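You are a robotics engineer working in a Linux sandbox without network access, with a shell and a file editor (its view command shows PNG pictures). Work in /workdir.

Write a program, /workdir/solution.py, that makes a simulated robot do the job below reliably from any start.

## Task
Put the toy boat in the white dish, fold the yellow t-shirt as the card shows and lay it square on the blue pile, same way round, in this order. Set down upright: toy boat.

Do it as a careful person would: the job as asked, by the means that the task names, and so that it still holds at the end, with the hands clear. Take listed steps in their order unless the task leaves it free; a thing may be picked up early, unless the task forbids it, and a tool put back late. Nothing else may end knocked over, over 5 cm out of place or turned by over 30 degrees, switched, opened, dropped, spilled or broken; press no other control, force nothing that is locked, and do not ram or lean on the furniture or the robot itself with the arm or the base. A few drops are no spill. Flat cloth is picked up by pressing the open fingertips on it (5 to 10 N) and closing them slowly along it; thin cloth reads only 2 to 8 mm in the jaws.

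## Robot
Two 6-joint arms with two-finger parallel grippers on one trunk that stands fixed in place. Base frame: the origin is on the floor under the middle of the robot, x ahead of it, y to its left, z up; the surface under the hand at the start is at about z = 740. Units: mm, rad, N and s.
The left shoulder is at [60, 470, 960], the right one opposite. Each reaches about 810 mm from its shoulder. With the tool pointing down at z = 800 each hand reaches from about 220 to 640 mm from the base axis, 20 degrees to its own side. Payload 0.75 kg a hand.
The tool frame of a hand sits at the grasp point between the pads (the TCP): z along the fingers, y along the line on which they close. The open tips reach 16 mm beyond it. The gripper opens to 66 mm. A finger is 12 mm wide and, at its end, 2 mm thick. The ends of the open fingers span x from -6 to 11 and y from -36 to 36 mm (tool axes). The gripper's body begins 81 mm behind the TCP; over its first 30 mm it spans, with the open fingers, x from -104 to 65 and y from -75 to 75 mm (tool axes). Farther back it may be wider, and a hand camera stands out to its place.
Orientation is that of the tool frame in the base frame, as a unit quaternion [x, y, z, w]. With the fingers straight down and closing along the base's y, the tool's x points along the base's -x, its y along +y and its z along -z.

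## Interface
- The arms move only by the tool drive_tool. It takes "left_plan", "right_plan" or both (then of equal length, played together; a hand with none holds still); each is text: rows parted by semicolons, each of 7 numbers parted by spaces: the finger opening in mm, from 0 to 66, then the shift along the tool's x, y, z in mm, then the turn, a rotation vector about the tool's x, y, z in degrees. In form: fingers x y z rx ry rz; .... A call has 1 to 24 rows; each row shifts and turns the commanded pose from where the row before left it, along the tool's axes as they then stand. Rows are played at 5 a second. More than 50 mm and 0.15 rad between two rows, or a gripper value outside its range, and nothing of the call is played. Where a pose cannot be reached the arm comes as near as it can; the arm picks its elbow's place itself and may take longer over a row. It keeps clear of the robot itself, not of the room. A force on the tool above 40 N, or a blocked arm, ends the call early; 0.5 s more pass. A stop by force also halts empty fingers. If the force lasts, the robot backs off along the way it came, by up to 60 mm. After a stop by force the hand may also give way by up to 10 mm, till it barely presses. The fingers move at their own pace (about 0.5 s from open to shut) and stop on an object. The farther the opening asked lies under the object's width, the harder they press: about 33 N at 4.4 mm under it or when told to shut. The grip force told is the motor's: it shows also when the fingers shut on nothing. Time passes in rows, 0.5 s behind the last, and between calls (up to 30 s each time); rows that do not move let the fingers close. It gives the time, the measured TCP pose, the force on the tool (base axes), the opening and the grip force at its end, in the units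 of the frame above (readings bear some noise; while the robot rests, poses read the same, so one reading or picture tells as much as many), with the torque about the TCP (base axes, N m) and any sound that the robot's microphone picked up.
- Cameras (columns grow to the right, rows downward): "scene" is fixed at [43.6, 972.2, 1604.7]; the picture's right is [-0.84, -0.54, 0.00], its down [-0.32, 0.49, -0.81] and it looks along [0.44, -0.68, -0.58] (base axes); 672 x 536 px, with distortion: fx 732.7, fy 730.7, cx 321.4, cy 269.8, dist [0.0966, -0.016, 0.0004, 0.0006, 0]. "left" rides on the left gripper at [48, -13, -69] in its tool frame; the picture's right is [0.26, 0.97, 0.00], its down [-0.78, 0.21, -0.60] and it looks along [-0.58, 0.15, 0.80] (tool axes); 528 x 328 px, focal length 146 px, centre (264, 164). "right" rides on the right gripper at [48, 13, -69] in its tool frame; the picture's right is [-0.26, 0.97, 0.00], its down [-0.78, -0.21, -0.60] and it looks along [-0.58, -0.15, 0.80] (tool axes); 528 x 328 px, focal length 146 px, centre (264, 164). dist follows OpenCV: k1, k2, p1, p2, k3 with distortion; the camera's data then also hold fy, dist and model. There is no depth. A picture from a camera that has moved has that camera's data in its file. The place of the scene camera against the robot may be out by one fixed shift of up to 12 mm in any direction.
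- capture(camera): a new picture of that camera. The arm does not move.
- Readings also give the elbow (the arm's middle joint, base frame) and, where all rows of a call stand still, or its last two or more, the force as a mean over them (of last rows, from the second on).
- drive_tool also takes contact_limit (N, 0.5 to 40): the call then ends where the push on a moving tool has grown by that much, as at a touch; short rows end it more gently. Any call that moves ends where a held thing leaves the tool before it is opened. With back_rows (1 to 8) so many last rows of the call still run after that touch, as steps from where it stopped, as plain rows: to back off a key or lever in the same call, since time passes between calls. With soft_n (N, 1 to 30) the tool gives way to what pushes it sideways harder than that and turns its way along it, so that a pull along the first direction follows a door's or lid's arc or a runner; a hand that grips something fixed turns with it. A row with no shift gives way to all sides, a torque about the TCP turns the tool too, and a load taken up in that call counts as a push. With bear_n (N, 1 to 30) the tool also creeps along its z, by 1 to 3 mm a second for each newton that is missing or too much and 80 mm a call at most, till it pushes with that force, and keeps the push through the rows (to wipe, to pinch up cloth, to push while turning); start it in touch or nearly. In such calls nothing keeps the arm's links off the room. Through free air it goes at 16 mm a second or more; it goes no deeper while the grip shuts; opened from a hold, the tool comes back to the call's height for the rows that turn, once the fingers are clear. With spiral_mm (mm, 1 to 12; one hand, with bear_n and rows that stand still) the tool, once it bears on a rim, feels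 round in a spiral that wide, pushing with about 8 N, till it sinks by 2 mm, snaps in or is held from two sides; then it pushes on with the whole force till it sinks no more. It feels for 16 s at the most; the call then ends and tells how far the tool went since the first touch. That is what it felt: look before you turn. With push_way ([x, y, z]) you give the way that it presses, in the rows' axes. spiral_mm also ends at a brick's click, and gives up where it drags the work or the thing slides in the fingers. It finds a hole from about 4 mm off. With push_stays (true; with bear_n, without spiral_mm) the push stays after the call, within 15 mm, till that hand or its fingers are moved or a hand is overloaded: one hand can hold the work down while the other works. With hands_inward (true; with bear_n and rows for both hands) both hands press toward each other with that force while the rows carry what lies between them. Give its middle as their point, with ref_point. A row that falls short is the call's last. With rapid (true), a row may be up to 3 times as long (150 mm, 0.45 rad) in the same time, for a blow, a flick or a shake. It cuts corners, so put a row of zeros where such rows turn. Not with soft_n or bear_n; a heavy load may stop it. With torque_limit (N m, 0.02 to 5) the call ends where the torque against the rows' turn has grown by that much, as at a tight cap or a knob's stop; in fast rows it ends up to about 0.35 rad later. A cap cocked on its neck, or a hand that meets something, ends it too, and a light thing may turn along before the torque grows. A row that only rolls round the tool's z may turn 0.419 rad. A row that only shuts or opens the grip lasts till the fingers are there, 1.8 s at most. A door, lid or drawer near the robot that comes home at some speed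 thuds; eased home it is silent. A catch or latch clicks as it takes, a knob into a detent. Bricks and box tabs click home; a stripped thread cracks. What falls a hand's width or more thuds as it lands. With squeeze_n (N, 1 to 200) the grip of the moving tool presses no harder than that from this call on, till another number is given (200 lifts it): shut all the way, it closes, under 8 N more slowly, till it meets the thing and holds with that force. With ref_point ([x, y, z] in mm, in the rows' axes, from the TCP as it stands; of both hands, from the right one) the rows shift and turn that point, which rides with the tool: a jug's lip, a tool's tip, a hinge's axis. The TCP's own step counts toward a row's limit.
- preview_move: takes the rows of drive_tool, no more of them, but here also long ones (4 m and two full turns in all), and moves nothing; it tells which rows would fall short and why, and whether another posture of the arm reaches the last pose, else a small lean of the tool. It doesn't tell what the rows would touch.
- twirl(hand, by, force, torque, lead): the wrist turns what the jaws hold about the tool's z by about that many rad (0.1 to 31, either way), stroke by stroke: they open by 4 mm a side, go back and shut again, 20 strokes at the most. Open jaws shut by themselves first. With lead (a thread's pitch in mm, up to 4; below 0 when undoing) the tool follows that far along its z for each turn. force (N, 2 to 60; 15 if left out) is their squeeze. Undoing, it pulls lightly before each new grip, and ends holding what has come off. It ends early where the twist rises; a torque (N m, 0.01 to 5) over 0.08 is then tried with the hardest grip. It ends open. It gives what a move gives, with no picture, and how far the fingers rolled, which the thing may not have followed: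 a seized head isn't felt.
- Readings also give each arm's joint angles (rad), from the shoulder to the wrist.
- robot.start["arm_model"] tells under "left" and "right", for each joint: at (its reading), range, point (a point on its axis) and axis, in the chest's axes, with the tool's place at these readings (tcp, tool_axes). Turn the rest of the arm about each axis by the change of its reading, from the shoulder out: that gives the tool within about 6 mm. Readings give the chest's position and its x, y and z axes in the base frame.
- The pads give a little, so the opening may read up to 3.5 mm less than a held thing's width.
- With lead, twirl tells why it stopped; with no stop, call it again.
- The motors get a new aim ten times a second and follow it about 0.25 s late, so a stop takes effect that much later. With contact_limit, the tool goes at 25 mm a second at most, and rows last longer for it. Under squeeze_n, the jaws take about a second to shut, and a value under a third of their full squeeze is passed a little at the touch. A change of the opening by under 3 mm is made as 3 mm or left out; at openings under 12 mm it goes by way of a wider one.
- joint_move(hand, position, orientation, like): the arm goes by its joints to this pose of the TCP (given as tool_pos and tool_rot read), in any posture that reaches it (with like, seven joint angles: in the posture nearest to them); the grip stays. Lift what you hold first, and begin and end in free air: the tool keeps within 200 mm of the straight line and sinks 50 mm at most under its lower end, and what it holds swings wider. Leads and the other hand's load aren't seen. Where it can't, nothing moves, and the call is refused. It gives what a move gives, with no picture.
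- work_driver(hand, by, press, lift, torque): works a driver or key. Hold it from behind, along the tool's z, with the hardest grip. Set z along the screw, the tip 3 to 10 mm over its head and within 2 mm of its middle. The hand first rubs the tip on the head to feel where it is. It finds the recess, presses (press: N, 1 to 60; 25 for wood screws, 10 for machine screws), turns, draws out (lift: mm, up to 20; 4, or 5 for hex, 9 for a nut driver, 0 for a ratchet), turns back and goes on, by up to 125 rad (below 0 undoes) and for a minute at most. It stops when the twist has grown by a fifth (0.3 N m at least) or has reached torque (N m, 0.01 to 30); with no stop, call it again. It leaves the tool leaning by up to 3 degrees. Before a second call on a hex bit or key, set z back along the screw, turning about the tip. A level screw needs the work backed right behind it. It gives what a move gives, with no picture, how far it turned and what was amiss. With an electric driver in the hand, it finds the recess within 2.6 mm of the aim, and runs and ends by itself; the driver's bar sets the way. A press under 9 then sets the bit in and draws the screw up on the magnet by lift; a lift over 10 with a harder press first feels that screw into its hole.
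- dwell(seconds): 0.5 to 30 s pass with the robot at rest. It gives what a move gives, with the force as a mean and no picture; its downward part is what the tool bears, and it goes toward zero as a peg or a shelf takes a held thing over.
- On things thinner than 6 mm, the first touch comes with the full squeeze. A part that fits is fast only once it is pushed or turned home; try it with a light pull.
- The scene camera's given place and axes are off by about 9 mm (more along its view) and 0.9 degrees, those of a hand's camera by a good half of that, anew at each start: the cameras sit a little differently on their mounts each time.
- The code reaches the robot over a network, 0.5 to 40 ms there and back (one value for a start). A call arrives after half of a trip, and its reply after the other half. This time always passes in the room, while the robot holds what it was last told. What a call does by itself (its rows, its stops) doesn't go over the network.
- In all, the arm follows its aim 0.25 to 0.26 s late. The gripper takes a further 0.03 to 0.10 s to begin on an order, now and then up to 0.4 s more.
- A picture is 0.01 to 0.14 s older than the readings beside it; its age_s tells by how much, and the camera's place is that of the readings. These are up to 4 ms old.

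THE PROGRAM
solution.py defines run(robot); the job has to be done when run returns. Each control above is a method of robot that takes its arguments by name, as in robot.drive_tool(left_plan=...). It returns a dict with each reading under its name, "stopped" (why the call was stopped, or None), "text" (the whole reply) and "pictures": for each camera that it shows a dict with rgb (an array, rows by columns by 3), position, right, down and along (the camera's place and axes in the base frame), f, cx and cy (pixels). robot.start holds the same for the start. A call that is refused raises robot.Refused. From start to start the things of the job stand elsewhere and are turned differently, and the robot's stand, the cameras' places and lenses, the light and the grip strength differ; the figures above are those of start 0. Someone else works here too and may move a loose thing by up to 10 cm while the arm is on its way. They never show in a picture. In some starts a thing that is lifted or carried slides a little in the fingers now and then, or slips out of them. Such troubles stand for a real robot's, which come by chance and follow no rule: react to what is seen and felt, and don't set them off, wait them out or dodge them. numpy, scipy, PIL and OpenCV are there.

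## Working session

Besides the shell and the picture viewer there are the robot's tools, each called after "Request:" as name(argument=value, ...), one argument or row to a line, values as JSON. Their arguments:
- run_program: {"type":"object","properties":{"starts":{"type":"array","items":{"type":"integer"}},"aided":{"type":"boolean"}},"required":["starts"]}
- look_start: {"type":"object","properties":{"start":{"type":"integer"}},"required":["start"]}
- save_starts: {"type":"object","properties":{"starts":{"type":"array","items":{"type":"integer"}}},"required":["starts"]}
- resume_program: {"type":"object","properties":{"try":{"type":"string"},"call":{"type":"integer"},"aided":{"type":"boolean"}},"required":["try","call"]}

Start 0 reads:
time_s: 0.0
left_tool_pos: [367.1, 199.5, 998.5]
left_tool_rot: [0.003, 1.0, 0.008, -0.007]
left_wrist_force: [0.3, -1.1, 0.5]
left_wrist_torque: [-0.02, -0.01, 0.01]
left_opening: 65.9
left_grasp_force: 0.0
left_joint angles: [0.723, 0.195, 0.0, 1.524, -0.002, 1.443, 0.717]
left_elbow: [146.9, 393.0, 1242.9]
right_tool_pos: [345.3, -67.3, 1023.6]
right_tool_rot: [-0.003, 1.0, -0.01, -0.007]
right_wrist_force: [0.6, 0.1, -0.3]
right_wrist_torque: [-0.04, 0.04, -0.02]
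right_opening: 65.9
right_grasp_force: 0.0
right_joint angles: [0.955, 0.517, 0.0, 0.948, 0.002, 1.702, 0.948]
right_elbow: [176.0, -307.0, 1191.0]
chest position: [-0.1, -0.1, 959.8]
chest axes: [[1.0, -0.0002, 0.0], [0.0002, 1.0, 0.0], [0.0, 0.0, 1.0]]
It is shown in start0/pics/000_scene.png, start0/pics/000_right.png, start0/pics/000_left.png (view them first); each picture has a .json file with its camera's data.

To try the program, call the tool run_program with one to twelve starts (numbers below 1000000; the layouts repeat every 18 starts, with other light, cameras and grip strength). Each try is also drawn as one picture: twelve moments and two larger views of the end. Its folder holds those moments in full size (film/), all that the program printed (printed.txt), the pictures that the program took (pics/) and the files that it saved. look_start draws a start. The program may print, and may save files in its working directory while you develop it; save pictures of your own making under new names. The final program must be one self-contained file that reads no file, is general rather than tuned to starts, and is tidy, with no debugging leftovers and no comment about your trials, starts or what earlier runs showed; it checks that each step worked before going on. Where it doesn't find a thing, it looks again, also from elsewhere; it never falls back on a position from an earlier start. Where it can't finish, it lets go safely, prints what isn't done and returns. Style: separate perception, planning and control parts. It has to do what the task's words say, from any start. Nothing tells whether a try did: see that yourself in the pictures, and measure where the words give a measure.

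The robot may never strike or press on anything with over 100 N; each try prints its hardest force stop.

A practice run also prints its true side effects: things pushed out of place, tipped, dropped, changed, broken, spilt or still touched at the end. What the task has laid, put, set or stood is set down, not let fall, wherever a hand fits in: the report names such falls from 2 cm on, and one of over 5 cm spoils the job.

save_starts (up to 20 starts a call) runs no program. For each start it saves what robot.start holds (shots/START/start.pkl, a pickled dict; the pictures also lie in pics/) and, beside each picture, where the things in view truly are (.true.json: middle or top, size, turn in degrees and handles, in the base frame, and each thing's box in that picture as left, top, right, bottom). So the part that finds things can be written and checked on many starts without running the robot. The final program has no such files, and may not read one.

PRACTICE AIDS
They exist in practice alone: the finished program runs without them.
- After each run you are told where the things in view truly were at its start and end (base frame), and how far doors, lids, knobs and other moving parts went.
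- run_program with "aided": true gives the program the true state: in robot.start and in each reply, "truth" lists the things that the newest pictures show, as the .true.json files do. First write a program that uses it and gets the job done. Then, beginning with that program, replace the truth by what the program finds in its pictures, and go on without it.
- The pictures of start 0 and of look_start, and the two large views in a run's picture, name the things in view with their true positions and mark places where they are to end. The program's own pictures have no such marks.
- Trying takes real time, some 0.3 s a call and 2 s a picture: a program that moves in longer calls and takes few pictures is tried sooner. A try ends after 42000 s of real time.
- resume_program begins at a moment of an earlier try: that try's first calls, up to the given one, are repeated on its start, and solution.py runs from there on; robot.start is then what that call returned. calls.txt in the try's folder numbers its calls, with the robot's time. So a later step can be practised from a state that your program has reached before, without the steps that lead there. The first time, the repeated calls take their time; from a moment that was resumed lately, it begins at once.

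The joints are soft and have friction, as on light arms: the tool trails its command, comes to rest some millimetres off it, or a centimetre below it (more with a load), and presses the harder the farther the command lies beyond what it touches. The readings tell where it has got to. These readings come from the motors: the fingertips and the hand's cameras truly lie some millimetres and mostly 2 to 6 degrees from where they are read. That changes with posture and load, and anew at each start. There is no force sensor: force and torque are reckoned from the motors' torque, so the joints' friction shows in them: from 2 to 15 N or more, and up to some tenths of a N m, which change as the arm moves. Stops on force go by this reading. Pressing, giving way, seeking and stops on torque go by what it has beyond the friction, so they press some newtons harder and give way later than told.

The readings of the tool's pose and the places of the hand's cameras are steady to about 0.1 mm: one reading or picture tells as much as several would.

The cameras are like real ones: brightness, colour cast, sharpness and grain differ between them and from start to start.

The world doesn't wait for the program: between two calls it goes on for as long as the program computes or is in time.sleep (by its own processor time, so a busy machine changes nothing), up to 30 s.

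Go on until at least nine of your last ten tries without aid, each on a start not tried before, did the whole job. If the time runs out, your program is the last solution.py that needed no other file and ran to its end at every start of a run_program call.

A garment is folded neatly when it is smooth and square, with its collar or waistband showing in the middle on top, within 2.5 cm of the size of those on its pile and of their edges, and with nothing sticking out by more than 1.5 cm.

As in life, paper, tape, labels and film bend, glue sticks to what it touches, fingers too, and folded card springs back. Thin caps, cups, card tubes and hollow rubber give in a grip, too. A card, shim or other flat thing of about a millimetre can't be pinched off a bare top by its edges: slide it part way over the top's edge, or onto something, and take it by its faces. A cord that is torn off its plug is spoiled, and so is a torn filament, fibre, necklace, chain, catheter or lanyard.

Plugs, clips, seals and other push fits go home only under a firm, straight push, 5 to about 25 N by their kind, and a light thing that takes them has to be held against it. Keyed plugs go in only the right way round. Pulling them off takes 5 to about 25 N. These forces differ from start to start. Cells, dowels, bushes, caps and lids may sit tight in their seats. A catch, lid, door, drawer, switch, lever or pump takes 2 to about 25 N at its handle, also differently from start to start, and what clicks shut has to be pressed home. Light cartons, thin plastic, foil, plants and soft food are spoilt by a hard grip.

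```bash
cd /workdir; ls -laR . | head -50; for f in start0/pics/*.json; do echo $f; cat $f; echo; done; nproc; free -g; python3 -c "import cv2, numpy, scipy; print(cv2.__version__, numpy.__version__, scipy.__version__)"
```

```text
.:
total 16
drwxr-xr-x  4 agent agent 4096 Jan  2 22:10 .
drwxr-xr-x 22 root  root  4096 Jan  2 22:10 ..
drwxr-xr-x  2 agent agent 4096 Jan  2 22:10 pics
drwxr-xr-x  3 agent agent 4096 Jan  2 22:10 start0

./pics:
total 8
drwxr-xr-x 2 agent agent 4096 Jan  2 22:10 .
drwxr-xr-x 4 agent agent 4096 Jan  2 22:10 ..

./start0:
total 12
drwxr-xr-x 3 agent agent 4096 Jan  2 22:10 .
drwxr-xr-x 4 agent agent 4096 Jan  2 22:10 ..
drwxr-xr-x 2 agent agent 4096 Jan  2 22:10 pics

./start0/pics:
total 980
drwxr-xr-x 2 agent agent   4096 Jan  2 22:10 .
drwxr-xr-x 3 agent agent   4096 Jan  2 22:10 ..
-rw-r--r-- 1 agent agent    196 Jan  1  1970 000_left.json
-rw-r--r-- 1 agent agent 241420 Jan  1  1970 000_left.png
-rw-r--r-- 1 agent agent    198 Jan  1  1970 000_right.json
-rw-r--r-- 1 agent agent 237801 Jan  1  1970 000_right.png
-rw-r--r-- 1 agent agent    273 Jan  1  1970 000_scene.json
-rw-r--r-- 1 agent agent 498624 Jan  1  1970 000_scene.png
start0/pics/000_left.json
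{"position": [319.9, 185.4, 1068.2], "right": [-0.2505, 0.9679, 0.0189], "down": [0.7856, 0.1918, 0.5883], "along": [0.5658, 0.1622, -0.8084], "f": 146.4, "cx": 264.0, "cy": 164.0, "age_s": 0.135}
start0/pics/000_right.json
{"position": [298.6, -53.8, 1093.9], "right": [0.2507, 0.9678, -0.0219], "down": [0.7858, -0.1903, 0.5886], "along": [0.5654, -0.1648, -0.8082], "f": 146.4, "cx": 264.0, "cy": 164.0, "age_s": 0.121}
start0/pics/000_scene.json
{"position": [43.6, 972.2, 1604.7], "right": [-0.8408, -0.5414, 0.0], "down": [-0.3156, 0.4901, -0.8125], "along": [0.4399, -0.6831, -0.5829], "f": 732.7, "cx": 321.4, "cy": 269.8, "fy": 730.7, "dist": [0.0966, -0.016, 0.0004, 0.0006, 0], "model": "radial", "age_s": 0.117}
2
               total        used        free      shared  buff/cache   available
Mem:               3           0           3           0           0           3
Swap:              0           0           0
4.12.0 2.3.5 1.16.1
```

View /workdir/start0/pics/000_scene.png

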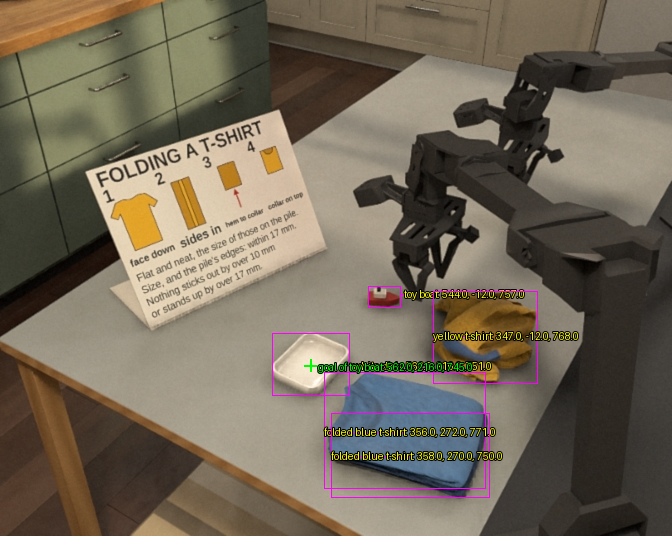

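View /workdir/start0/pics/000_right.png

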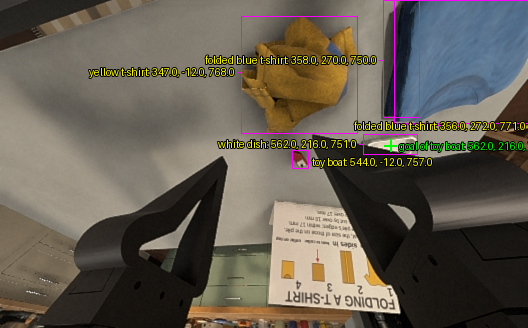

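View /workdir/start0/pics/000_left.png

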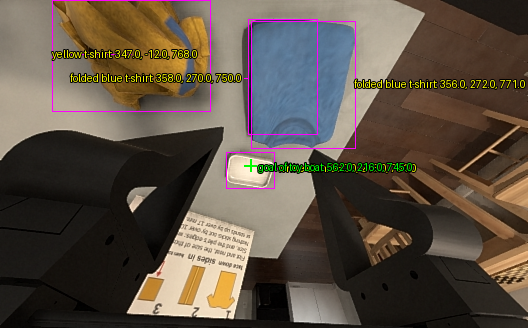

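Request:
save_starts(
  starts=[0,1,2,3,4,5,6,7,8,9,10,11,12,13,14,15,16,17],
)

```text
shots/0: start.pkl, pics/000_scene.true.json, pics/000_right.true.json, pics/000_left.true.json
shots/1: start.pkl, pics/000_scene.true.json, pics/000_right.true.json, pics/000_left.true.json
shots/2: start.pkl, pics/000_scene.true.json, pics/000_right.true.json, pics/000_left.true.json
shots/3: start.pkl, pics/000_scene.true.json, pics/000_right.true.json, pics/000_left.true.json
shots/4: start.pkl, pics/000_scene.true.json, pics/000_right.true.json, pics/000_left.true.json
shots/5: start.pkl, pics/000_scene.true.json, pics/000_right.true.json, pics/000_left.true.json
shots/6: start.pkl, pics/000_scene.true.json, pics/000_right.true.json, pics/000_left.true.json
shots/7: start.pkl, pics/000_scene.true.json, pics/000_right.true.json, pics/000_left.true.json
shots/8: start.pkl, pics/000_scene.true.json, pics/000_right.true.json, pics/000_left.true.json
shots/9: start.pkl, pics/000_scene.true.json, pics/000_right.true.json, pics/000_left.true.json
shots/10: start.pkl, pics/000_scene.true.json, pics/000_right.true.json, pics/000_left.true.json
shots/11: start.pkl, pics/000_scene.true.json, pics/000_right.true.json, pics/000_left.true.json
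shots/12: start.pkl, pics/000_scene.true.json, pics/000_right.true.json, pics/000_left.true.json
shots/13: start.pkl, pics/000_scene.true.json, pics/000_right.true.json, pics/000_left.true.json
shots/14: start.pkl, pics/000_scene.true.json, pics/000_right.true.json, pics/000_left.true.json
shots/15: start.pkl, pics/000_scene.true.json, pics/000_right.true.json, pics/000_left.true.json
shots/16: start.pkl, pics/000_scene.true.json, pics/000_right.true.json, pics/000_left.true.json
shots/17: start.pkl, pics/000_scene.true.json, pics/000_right.true.json, pics/000_left.true.json
```

```bash
cd /workdir; ls -R shots | head -40; python3 -c "
from PIL import Image
im=Image.open('start0/pics/000_scene.png').crop((70,100,340,340)).resize((1080,960),Image.LANCZOS); im.save('/tmp/card.png')"; pip list 2>/dev/null
```

```text
shots:
0
1
10
11
12
13
14
15
16
17
2
3
4
5
6
7
8
9

shots/0:
pics
start.pkl

shots/0/pics:
000_left.json
000_left.png
000_left.true.json
000_right.json
000_right.png
000_right.true.json
000_scene.json
000_scene.png
000_scene.true.json

shots/1:
pics
start.pkl

shots/1/pics:
```

View /tmp/card.png

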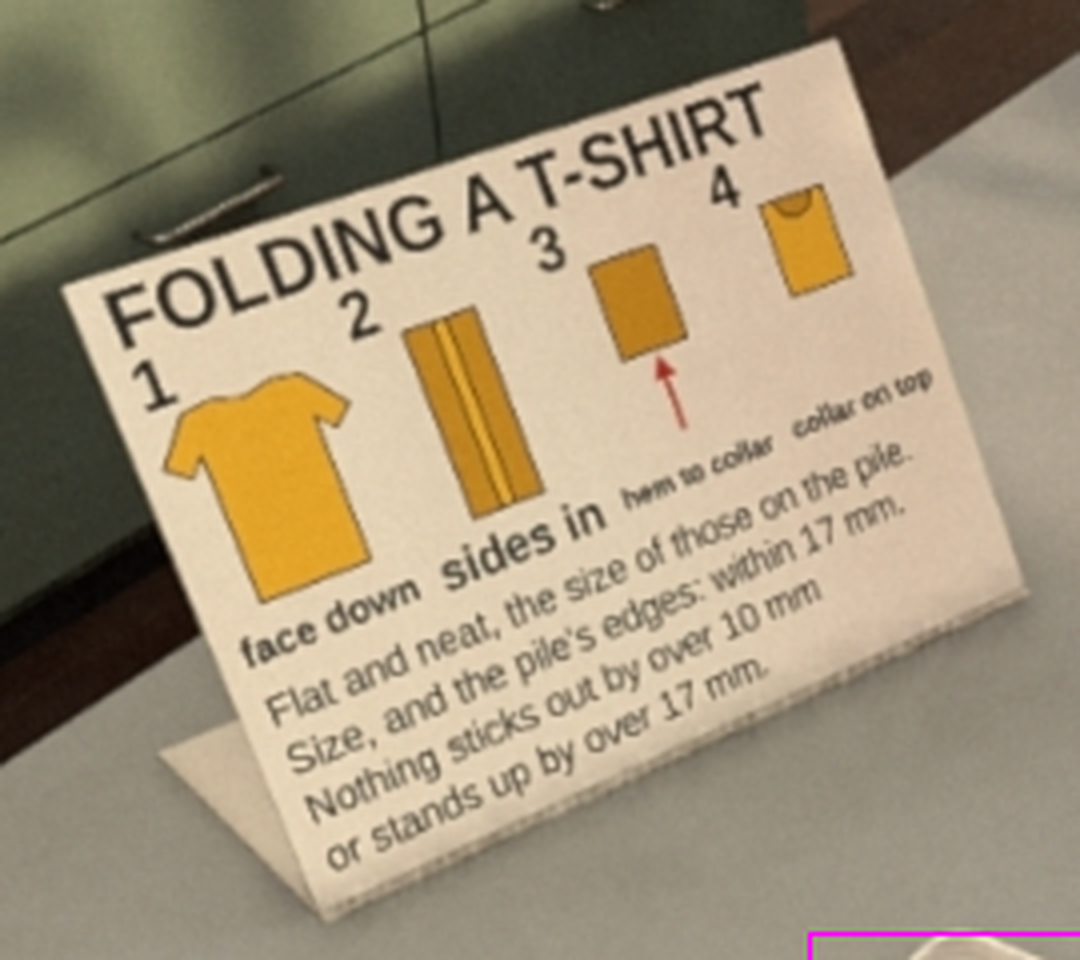

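```bash
cd /workdir; cat shots/0/pics/000_scene.true.json; echo; python3 -c "
import pickle
s=pickle.load(open('shots/0/start.pkl','rb'))
for k,v in s.items():
    if k=='pictures':
        for c,p in v.items():
            print(c,{a:(b if a!='rgb' else b.shape) for a,b in p.items()})
    else: print(k,repr(v))
"
python3 -c "
from PIL import Image
for k in range(3):
    W=Image.new('RGB',(672*3,536*2))
    for i in range(6):
        W.paste(Image.open(f'/workdir/shots/{k*6+i}/pics/000_scene.png'),((i%3)*672,(i//3)*536))
    W.save(f'/tmp/sc{k}.png')
"; python3 -c "
import pkgutil
print([m.name for m in pkgutil.iter_modules() if not m.name.startswith('_')][:400])"; which gcc g++ cc clang
```

```text
{"time_s": 0.0, "things": [{"name": "toy boat", "centre": [544.0, -12.0, 757.0], "size": [60.0, 28.0, 35.0], "yaw": -153.0, "tilt": 0, "foot_top_z": [740.0, 775.0], "box": [368, 286, 400, 307]}, {"name": "white dish", "top": [562.0, 216.0, 745.0], "size": [108.0, 84.0], "yaw": -91.0}, {"name": "yellow t-shirt", "centre": [347.0, -12.0, 768.0], "corners": [[448.0, -88.0, 747.0], [377.0, 84.0, 778.0], [279.0, 87.0, 753.0], [304.0, -115.0, 751.0]], "top_z": 813.0, "own_corners": [[291.0, 22.0, 742.0], [296.0, -70.0, 742.0], [319.0, -104.0, 741.0], [326.0, 79.0, 741.0]], "lies_open": 0.21, "neck": [439.0, -57.0, 742.0], "box": [433, 291, 537, 383]}, {"name": "folded blue t-shirt", "centre": [356.0, 272.0, 771.0], "size": [189.0, 229.0, 21.0], "yaw": -77.0, "tilt": 0, "foot_top_z": [761.0, 782.0], "box": [324, 372, 485, 488]}, {"name": "folded blue t-shirt", "centre": [358.0, 270.0, 750.0], "size": [189.0, 229.0, 21.0], "yaw": -80.0, "tilt": 0, "foot_top_z": [738.0, 762.0], "box": [331, 413, 489, 497]}, {"name": "white dish", "centre": [562.0, 216.0, 751.0], "size": [120.0, 95.0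, 22.0], "yaw": -91.0, "tilt": 0, "foot_top_z": [740.0, 762.0], "box": [272, 333, 349, 395]}]}
stopped None
text 'time_s: 0.0\nleft_tool_pos: [367.1, 199.5, 998.5]\nleft_tool_rot: [0.003, 1.0, 0.008, -0.007]\nleft_wrist_force: [0.3, -1.1, 0.5]\nleft_wrist_torque: [-0.02, -0.01, 0.01]\nleft_opening: 65.9\nleft_grasp_force: 0.0\nleft_joint angles: [0.723, 0.195, 0.0, 1.524, -0.002, 1.443, 0.717]\nleft_elbow: [146.9, 393.0, 1242.9]\nright_tool_pos: [345.3, -67.3, 1023.6]\nright_tool_rot: [-0.003, 1.0, -0.01, -0.007]\nright_wrist_force: [0.6, 0.1, -0.3]\nright_wrist_torque: [-0.04, 0.04, -0.02]\nright_opening: 65.9\nright_grasp_force: 0.0\nright_joint angles: [0.955, 0.517, 0.0, 0.948, 0.002, 1.702, 0.948]\nright_elbow: [176.0, -307.0, 1191.0]\nchest position: [-0.1, -0.1, 959.8]\nchest axes: [[1.0, -0.0002, 0.0], [0.0002, 1.0, 0.0], [0.0, 0.0, 1.0]]'
time_s 0.0
left_tool_pos [367.1, 199.5, 998.5]
left_tool_rot [0.003, 1.0, 0.008, -0.007]
left_wrist_force [0.3, -1.1, 0.5]
left_wrist_torque [-0.02, -0.01, 0.01]
left_opening 65.9
left_grasp_force 0.0
left_joint angles [0.723, 0.195, 0.0, 1.524, -0.002, 1.443, 0.717]
left_elbow [146.9, 393.0, 1242.9]
right_tool_pos [345.3, -67.3, 1023.6]
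right_tool_rot [-0.003, 1.0, -0.01, -0.007]
right_wrist_force [0.6, 0.1, -0.3]
right_wrist_torque [-0.04, 0.04, -0.02]
right_opening 65.9
right_grasp_force 0.0
right_joint angles [0.955, 0.517, 0.0, 0.948, 0.002, 1.702, 0.948]
right_elbow [176.0, -307.0, 1191.0]
chest position [-0.1, -0.1, 959.8]
chest axes [[1.0, -0.0002, 0.0], [0.0002, 1.0, 0.0], [0.0, 0.0, 1.0]]
scene {'position': array([  43.6,  972.2, 1604.7]), 'right': array([-0.8408, -0.5414,  0.    ]), 'down': array([-0.3156,  0.4901, -0.8125]), 'along': array([ 0.4399, -0.6831, -0.5829]), 'f': 732.7, 'cx': 321.4, 'cy': 269.8, 'fy': 730.7, 'dist': array([ 0.0966, -0.016 ,  0.0004,  0.0006,  0.    ]), 'model': 'radial', 'age_s': 0.117, 'rgb': (536, 672, 3)}
right {'position': array([ 298.6,  -53.8, 1093.9]), 'right': array([ 0.2507,  0.9678, -0.0219]), 'down': array([ 0.7858, -0.1903,  0.5886]), 'along': array([ 0.5654, -0.1648, -0.8082]), 'f': 146.4, 'cx': 264.0, 'cy': 164.0, 'age_s': 0.121, 'rgb': (328, 528, 3)}
left {'position': array([ 319.9,  185.4, 1068.2]), 'right': array([-0.2505,  0.9679,  0.0189]), 'down': array([0.7856, 0.1918, 0.5883]), 'along': array([ 0.5658,  0.1622, -0.8084]), 'f': 146.4, 'cx': 264.0, 'cy': 164.0, 'age_s': 0.135, 'rgb': (328, 528, 3)}
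arm_model {'left': {'at': [0.72292, 0.19478, 0.00017, 1.52455, -0.00175, 1.44304, 0.71768], 'range': [[-3.05433, 3.05433], [-1.81514, 1.22173], [0.0, 0.0], [0.03491, 3.10669], [-3.05433, 3.05433], [-1.8326, 2.19911], [-3.05433, 3.05433]], 'point': [[60.0, 470.0, -48.1], [60.0, 470.0, 0.0], [60.0, 470.0, 0.0], [147.3, 392.9, 282.8], [295.7, 262.1, 253.2], [369.8, 196.6, 238.4], [368.3, 198.2, 133.7]], 'axis': [[0.0, 0.0, -1.0], [0.6616, 0.7499, 0.0], [0.0, 0.0, 0.0], [0.6616, 0.7499, 0.0], [-0.7416, 0.6543, 0.1479], [0.6618, 0.7497, 0.0017], [0.0144, -0.015, 0.9998]], 'slides': [False, False, False, False, False, False, False], 'tcp': [367.0, 199.6, 38.7], 'tool_axes': [[-0.9999, 0.0047, 0.0137], [0.0049, 0.9999, 0.0149], [-0.0136, 0.015, -0.9998]]}, 'right': {'at': [0.95417, 0.51732, 0.0, 0.94702, 0.00122, 1.70152, 0.94754], 'range': [[-3.05433, 3.05433], [-1.81514, 1.22173], [0.0, 0.0], [0.03491, 3.10669], [-3.05433, 3.05433], [-1.8326, 2.19911], [-3.05433, 3.05433]], 'point': [[60.0, -470.0, -48.0], [60.0, -470.0, 0.0], [60.0, -470.0, 0.0], [175.7, -306.7, 231.3], [290.7, -144.5, 252.6], [348.2, -63.4, 263.2], [346.7, -65.4, 158.5]], 'axis': [[0.0, 0.0, 1.0], [-0.8158, 0.5783, 0.0], [0.0, 0.0, 0.0], [-0.8158, 0.5783, 0.0], [0.5751, 0.8112, 0.1063], [-0.8159, 0.5782, 0.0012], [-0.0149, -0.0191, -0.9997]], 'slides': [False, False, False, False, False, False, False], 'tcp': [345.3, -67.2, 63.5], 'tool_axes': [[-0.9999, -0.0058, 0.0143], [-0.0061, 0.9998, -0.019], [-0.0142, -0.0191, -0.9997]]}}
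['cv2', 'robot_link', 'abc', 'antigravity', 'argparse', 'ast', 'asyncio', 'base64', 'bdb', 'bisect', 'bz2', 'cProfile', 'calendar', 'cmd', 'code', 'codecs', 'codeop', 'collections', 'colorsys', 'compileall', 'concurrent', 'configparser', 'contextlib', 'contextvars', 'copy', 'copyreg', 'csv', 'ctypes', 'curses', 'dataclasses', 'datetime', 'dbm', 'decimal', 'difflib', 'dis', 'doctest', 'email', 'encodings', 'ensurepip', 'enum', 'filecmp', 'fileinput', 'fnmatch', 'fractions', 'ftplib', 'functools', 'genericpath', 'getopt', 'getpass', 'gettext', 'glob', 'graphlib', 'gzip', 'hashlib', 'heapq', 'hmac', 'html', 'http', 'idlelib', 'imaplib', 'importlib', 'inspect', 'io', 'ipaddress', 'json', 'keyword', 'linecache', 'locale', 'logging', 'lzma', 'mailbox', 'mimetypes', 'modulefinder', 'multiprocessing', 'netrc', 'ntpath', 'nturl2path', 'numbers', 'opcode', 'operator', 'optparse', 'os', 'pathlib', 'pdb', 'pickle', 'pickletools', 'pkgutil', 'platform', 'plistlib', 'poplib', 'posixpath', 'pprint', 'profile', 'pstats', 'pty', 'py_compile', 'pyclbr', 'pydoc', 'pydoc_data', 'queue', 'quopri', 'random', 're', 'reprlib', 'rlcompleter', 'runpy', 'sched', 'secrets', 'selectors', 'shelve', 'shlex', 'shutil', 'signal', 'site', 'smtplib', 'socket', 'socketserver', 'sqlite3', 'sre_compile', 'sre_constants', 'sre_parse', 'ssl', 'stat', 'statistics', 'string', 'stringprep', 'struct', 'subprocess', 'symtable', 'sysconfig', 'tabnanny', 'tarfile', 'tempfile', 'test', 'textwrap', 'this', 'threading', 'timeit', 'tkinter', 'token', 'tokenize', 'tomllib', 'trace', 'traceback', 'tracemalloc', 'tty', 'turtle', 'turtledemo', 'types', 'typing', 'unittest', 'urllib', 'uuid', 'venv', 'warnings', 'wave', 'weakref', 'webbrowser', 'wsgiref', 'xml', 'xmlrpc', 'zipapp', 'zipfile', 'zipimport', 'zoneinfo', 'array',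 'binascii', 'cmath', 'fcntl', 'grp', 'math', 'mmap', 'pyexpat', 'readline', 'resource', 'select', 'syslog', 'termios', 'unicodedata', 'xxlimited', 'xxlimited_35', 'xxsubtype', 'zlib', 'OpenGL', 'PIL', 'absl', 'etils', 'fsspec', 'glfw', 'importlib_resources', 'mujoco', 'numpy', 'scipy', 'typing_extensions', 'zipp']which: no gcc in (/usr/local/sbin:/usr/local/bin:/usr/sbin:/usr/bin:/sbin:/bin)
which: no g++ in (/usr/local/sbin:/usr/local/bin:/usr/sbin:/usr/bin:/sbin:/bin)
which: no cc in (/usr/local/sbin:/usr/local/bin:/usr/sbin:/usr/bin:/sbin:/bin)
which: no clang in (/usr/local/sbin:/usr/local/bin:/usr/sbin:/usr/bin:/sbin:/bin)
```

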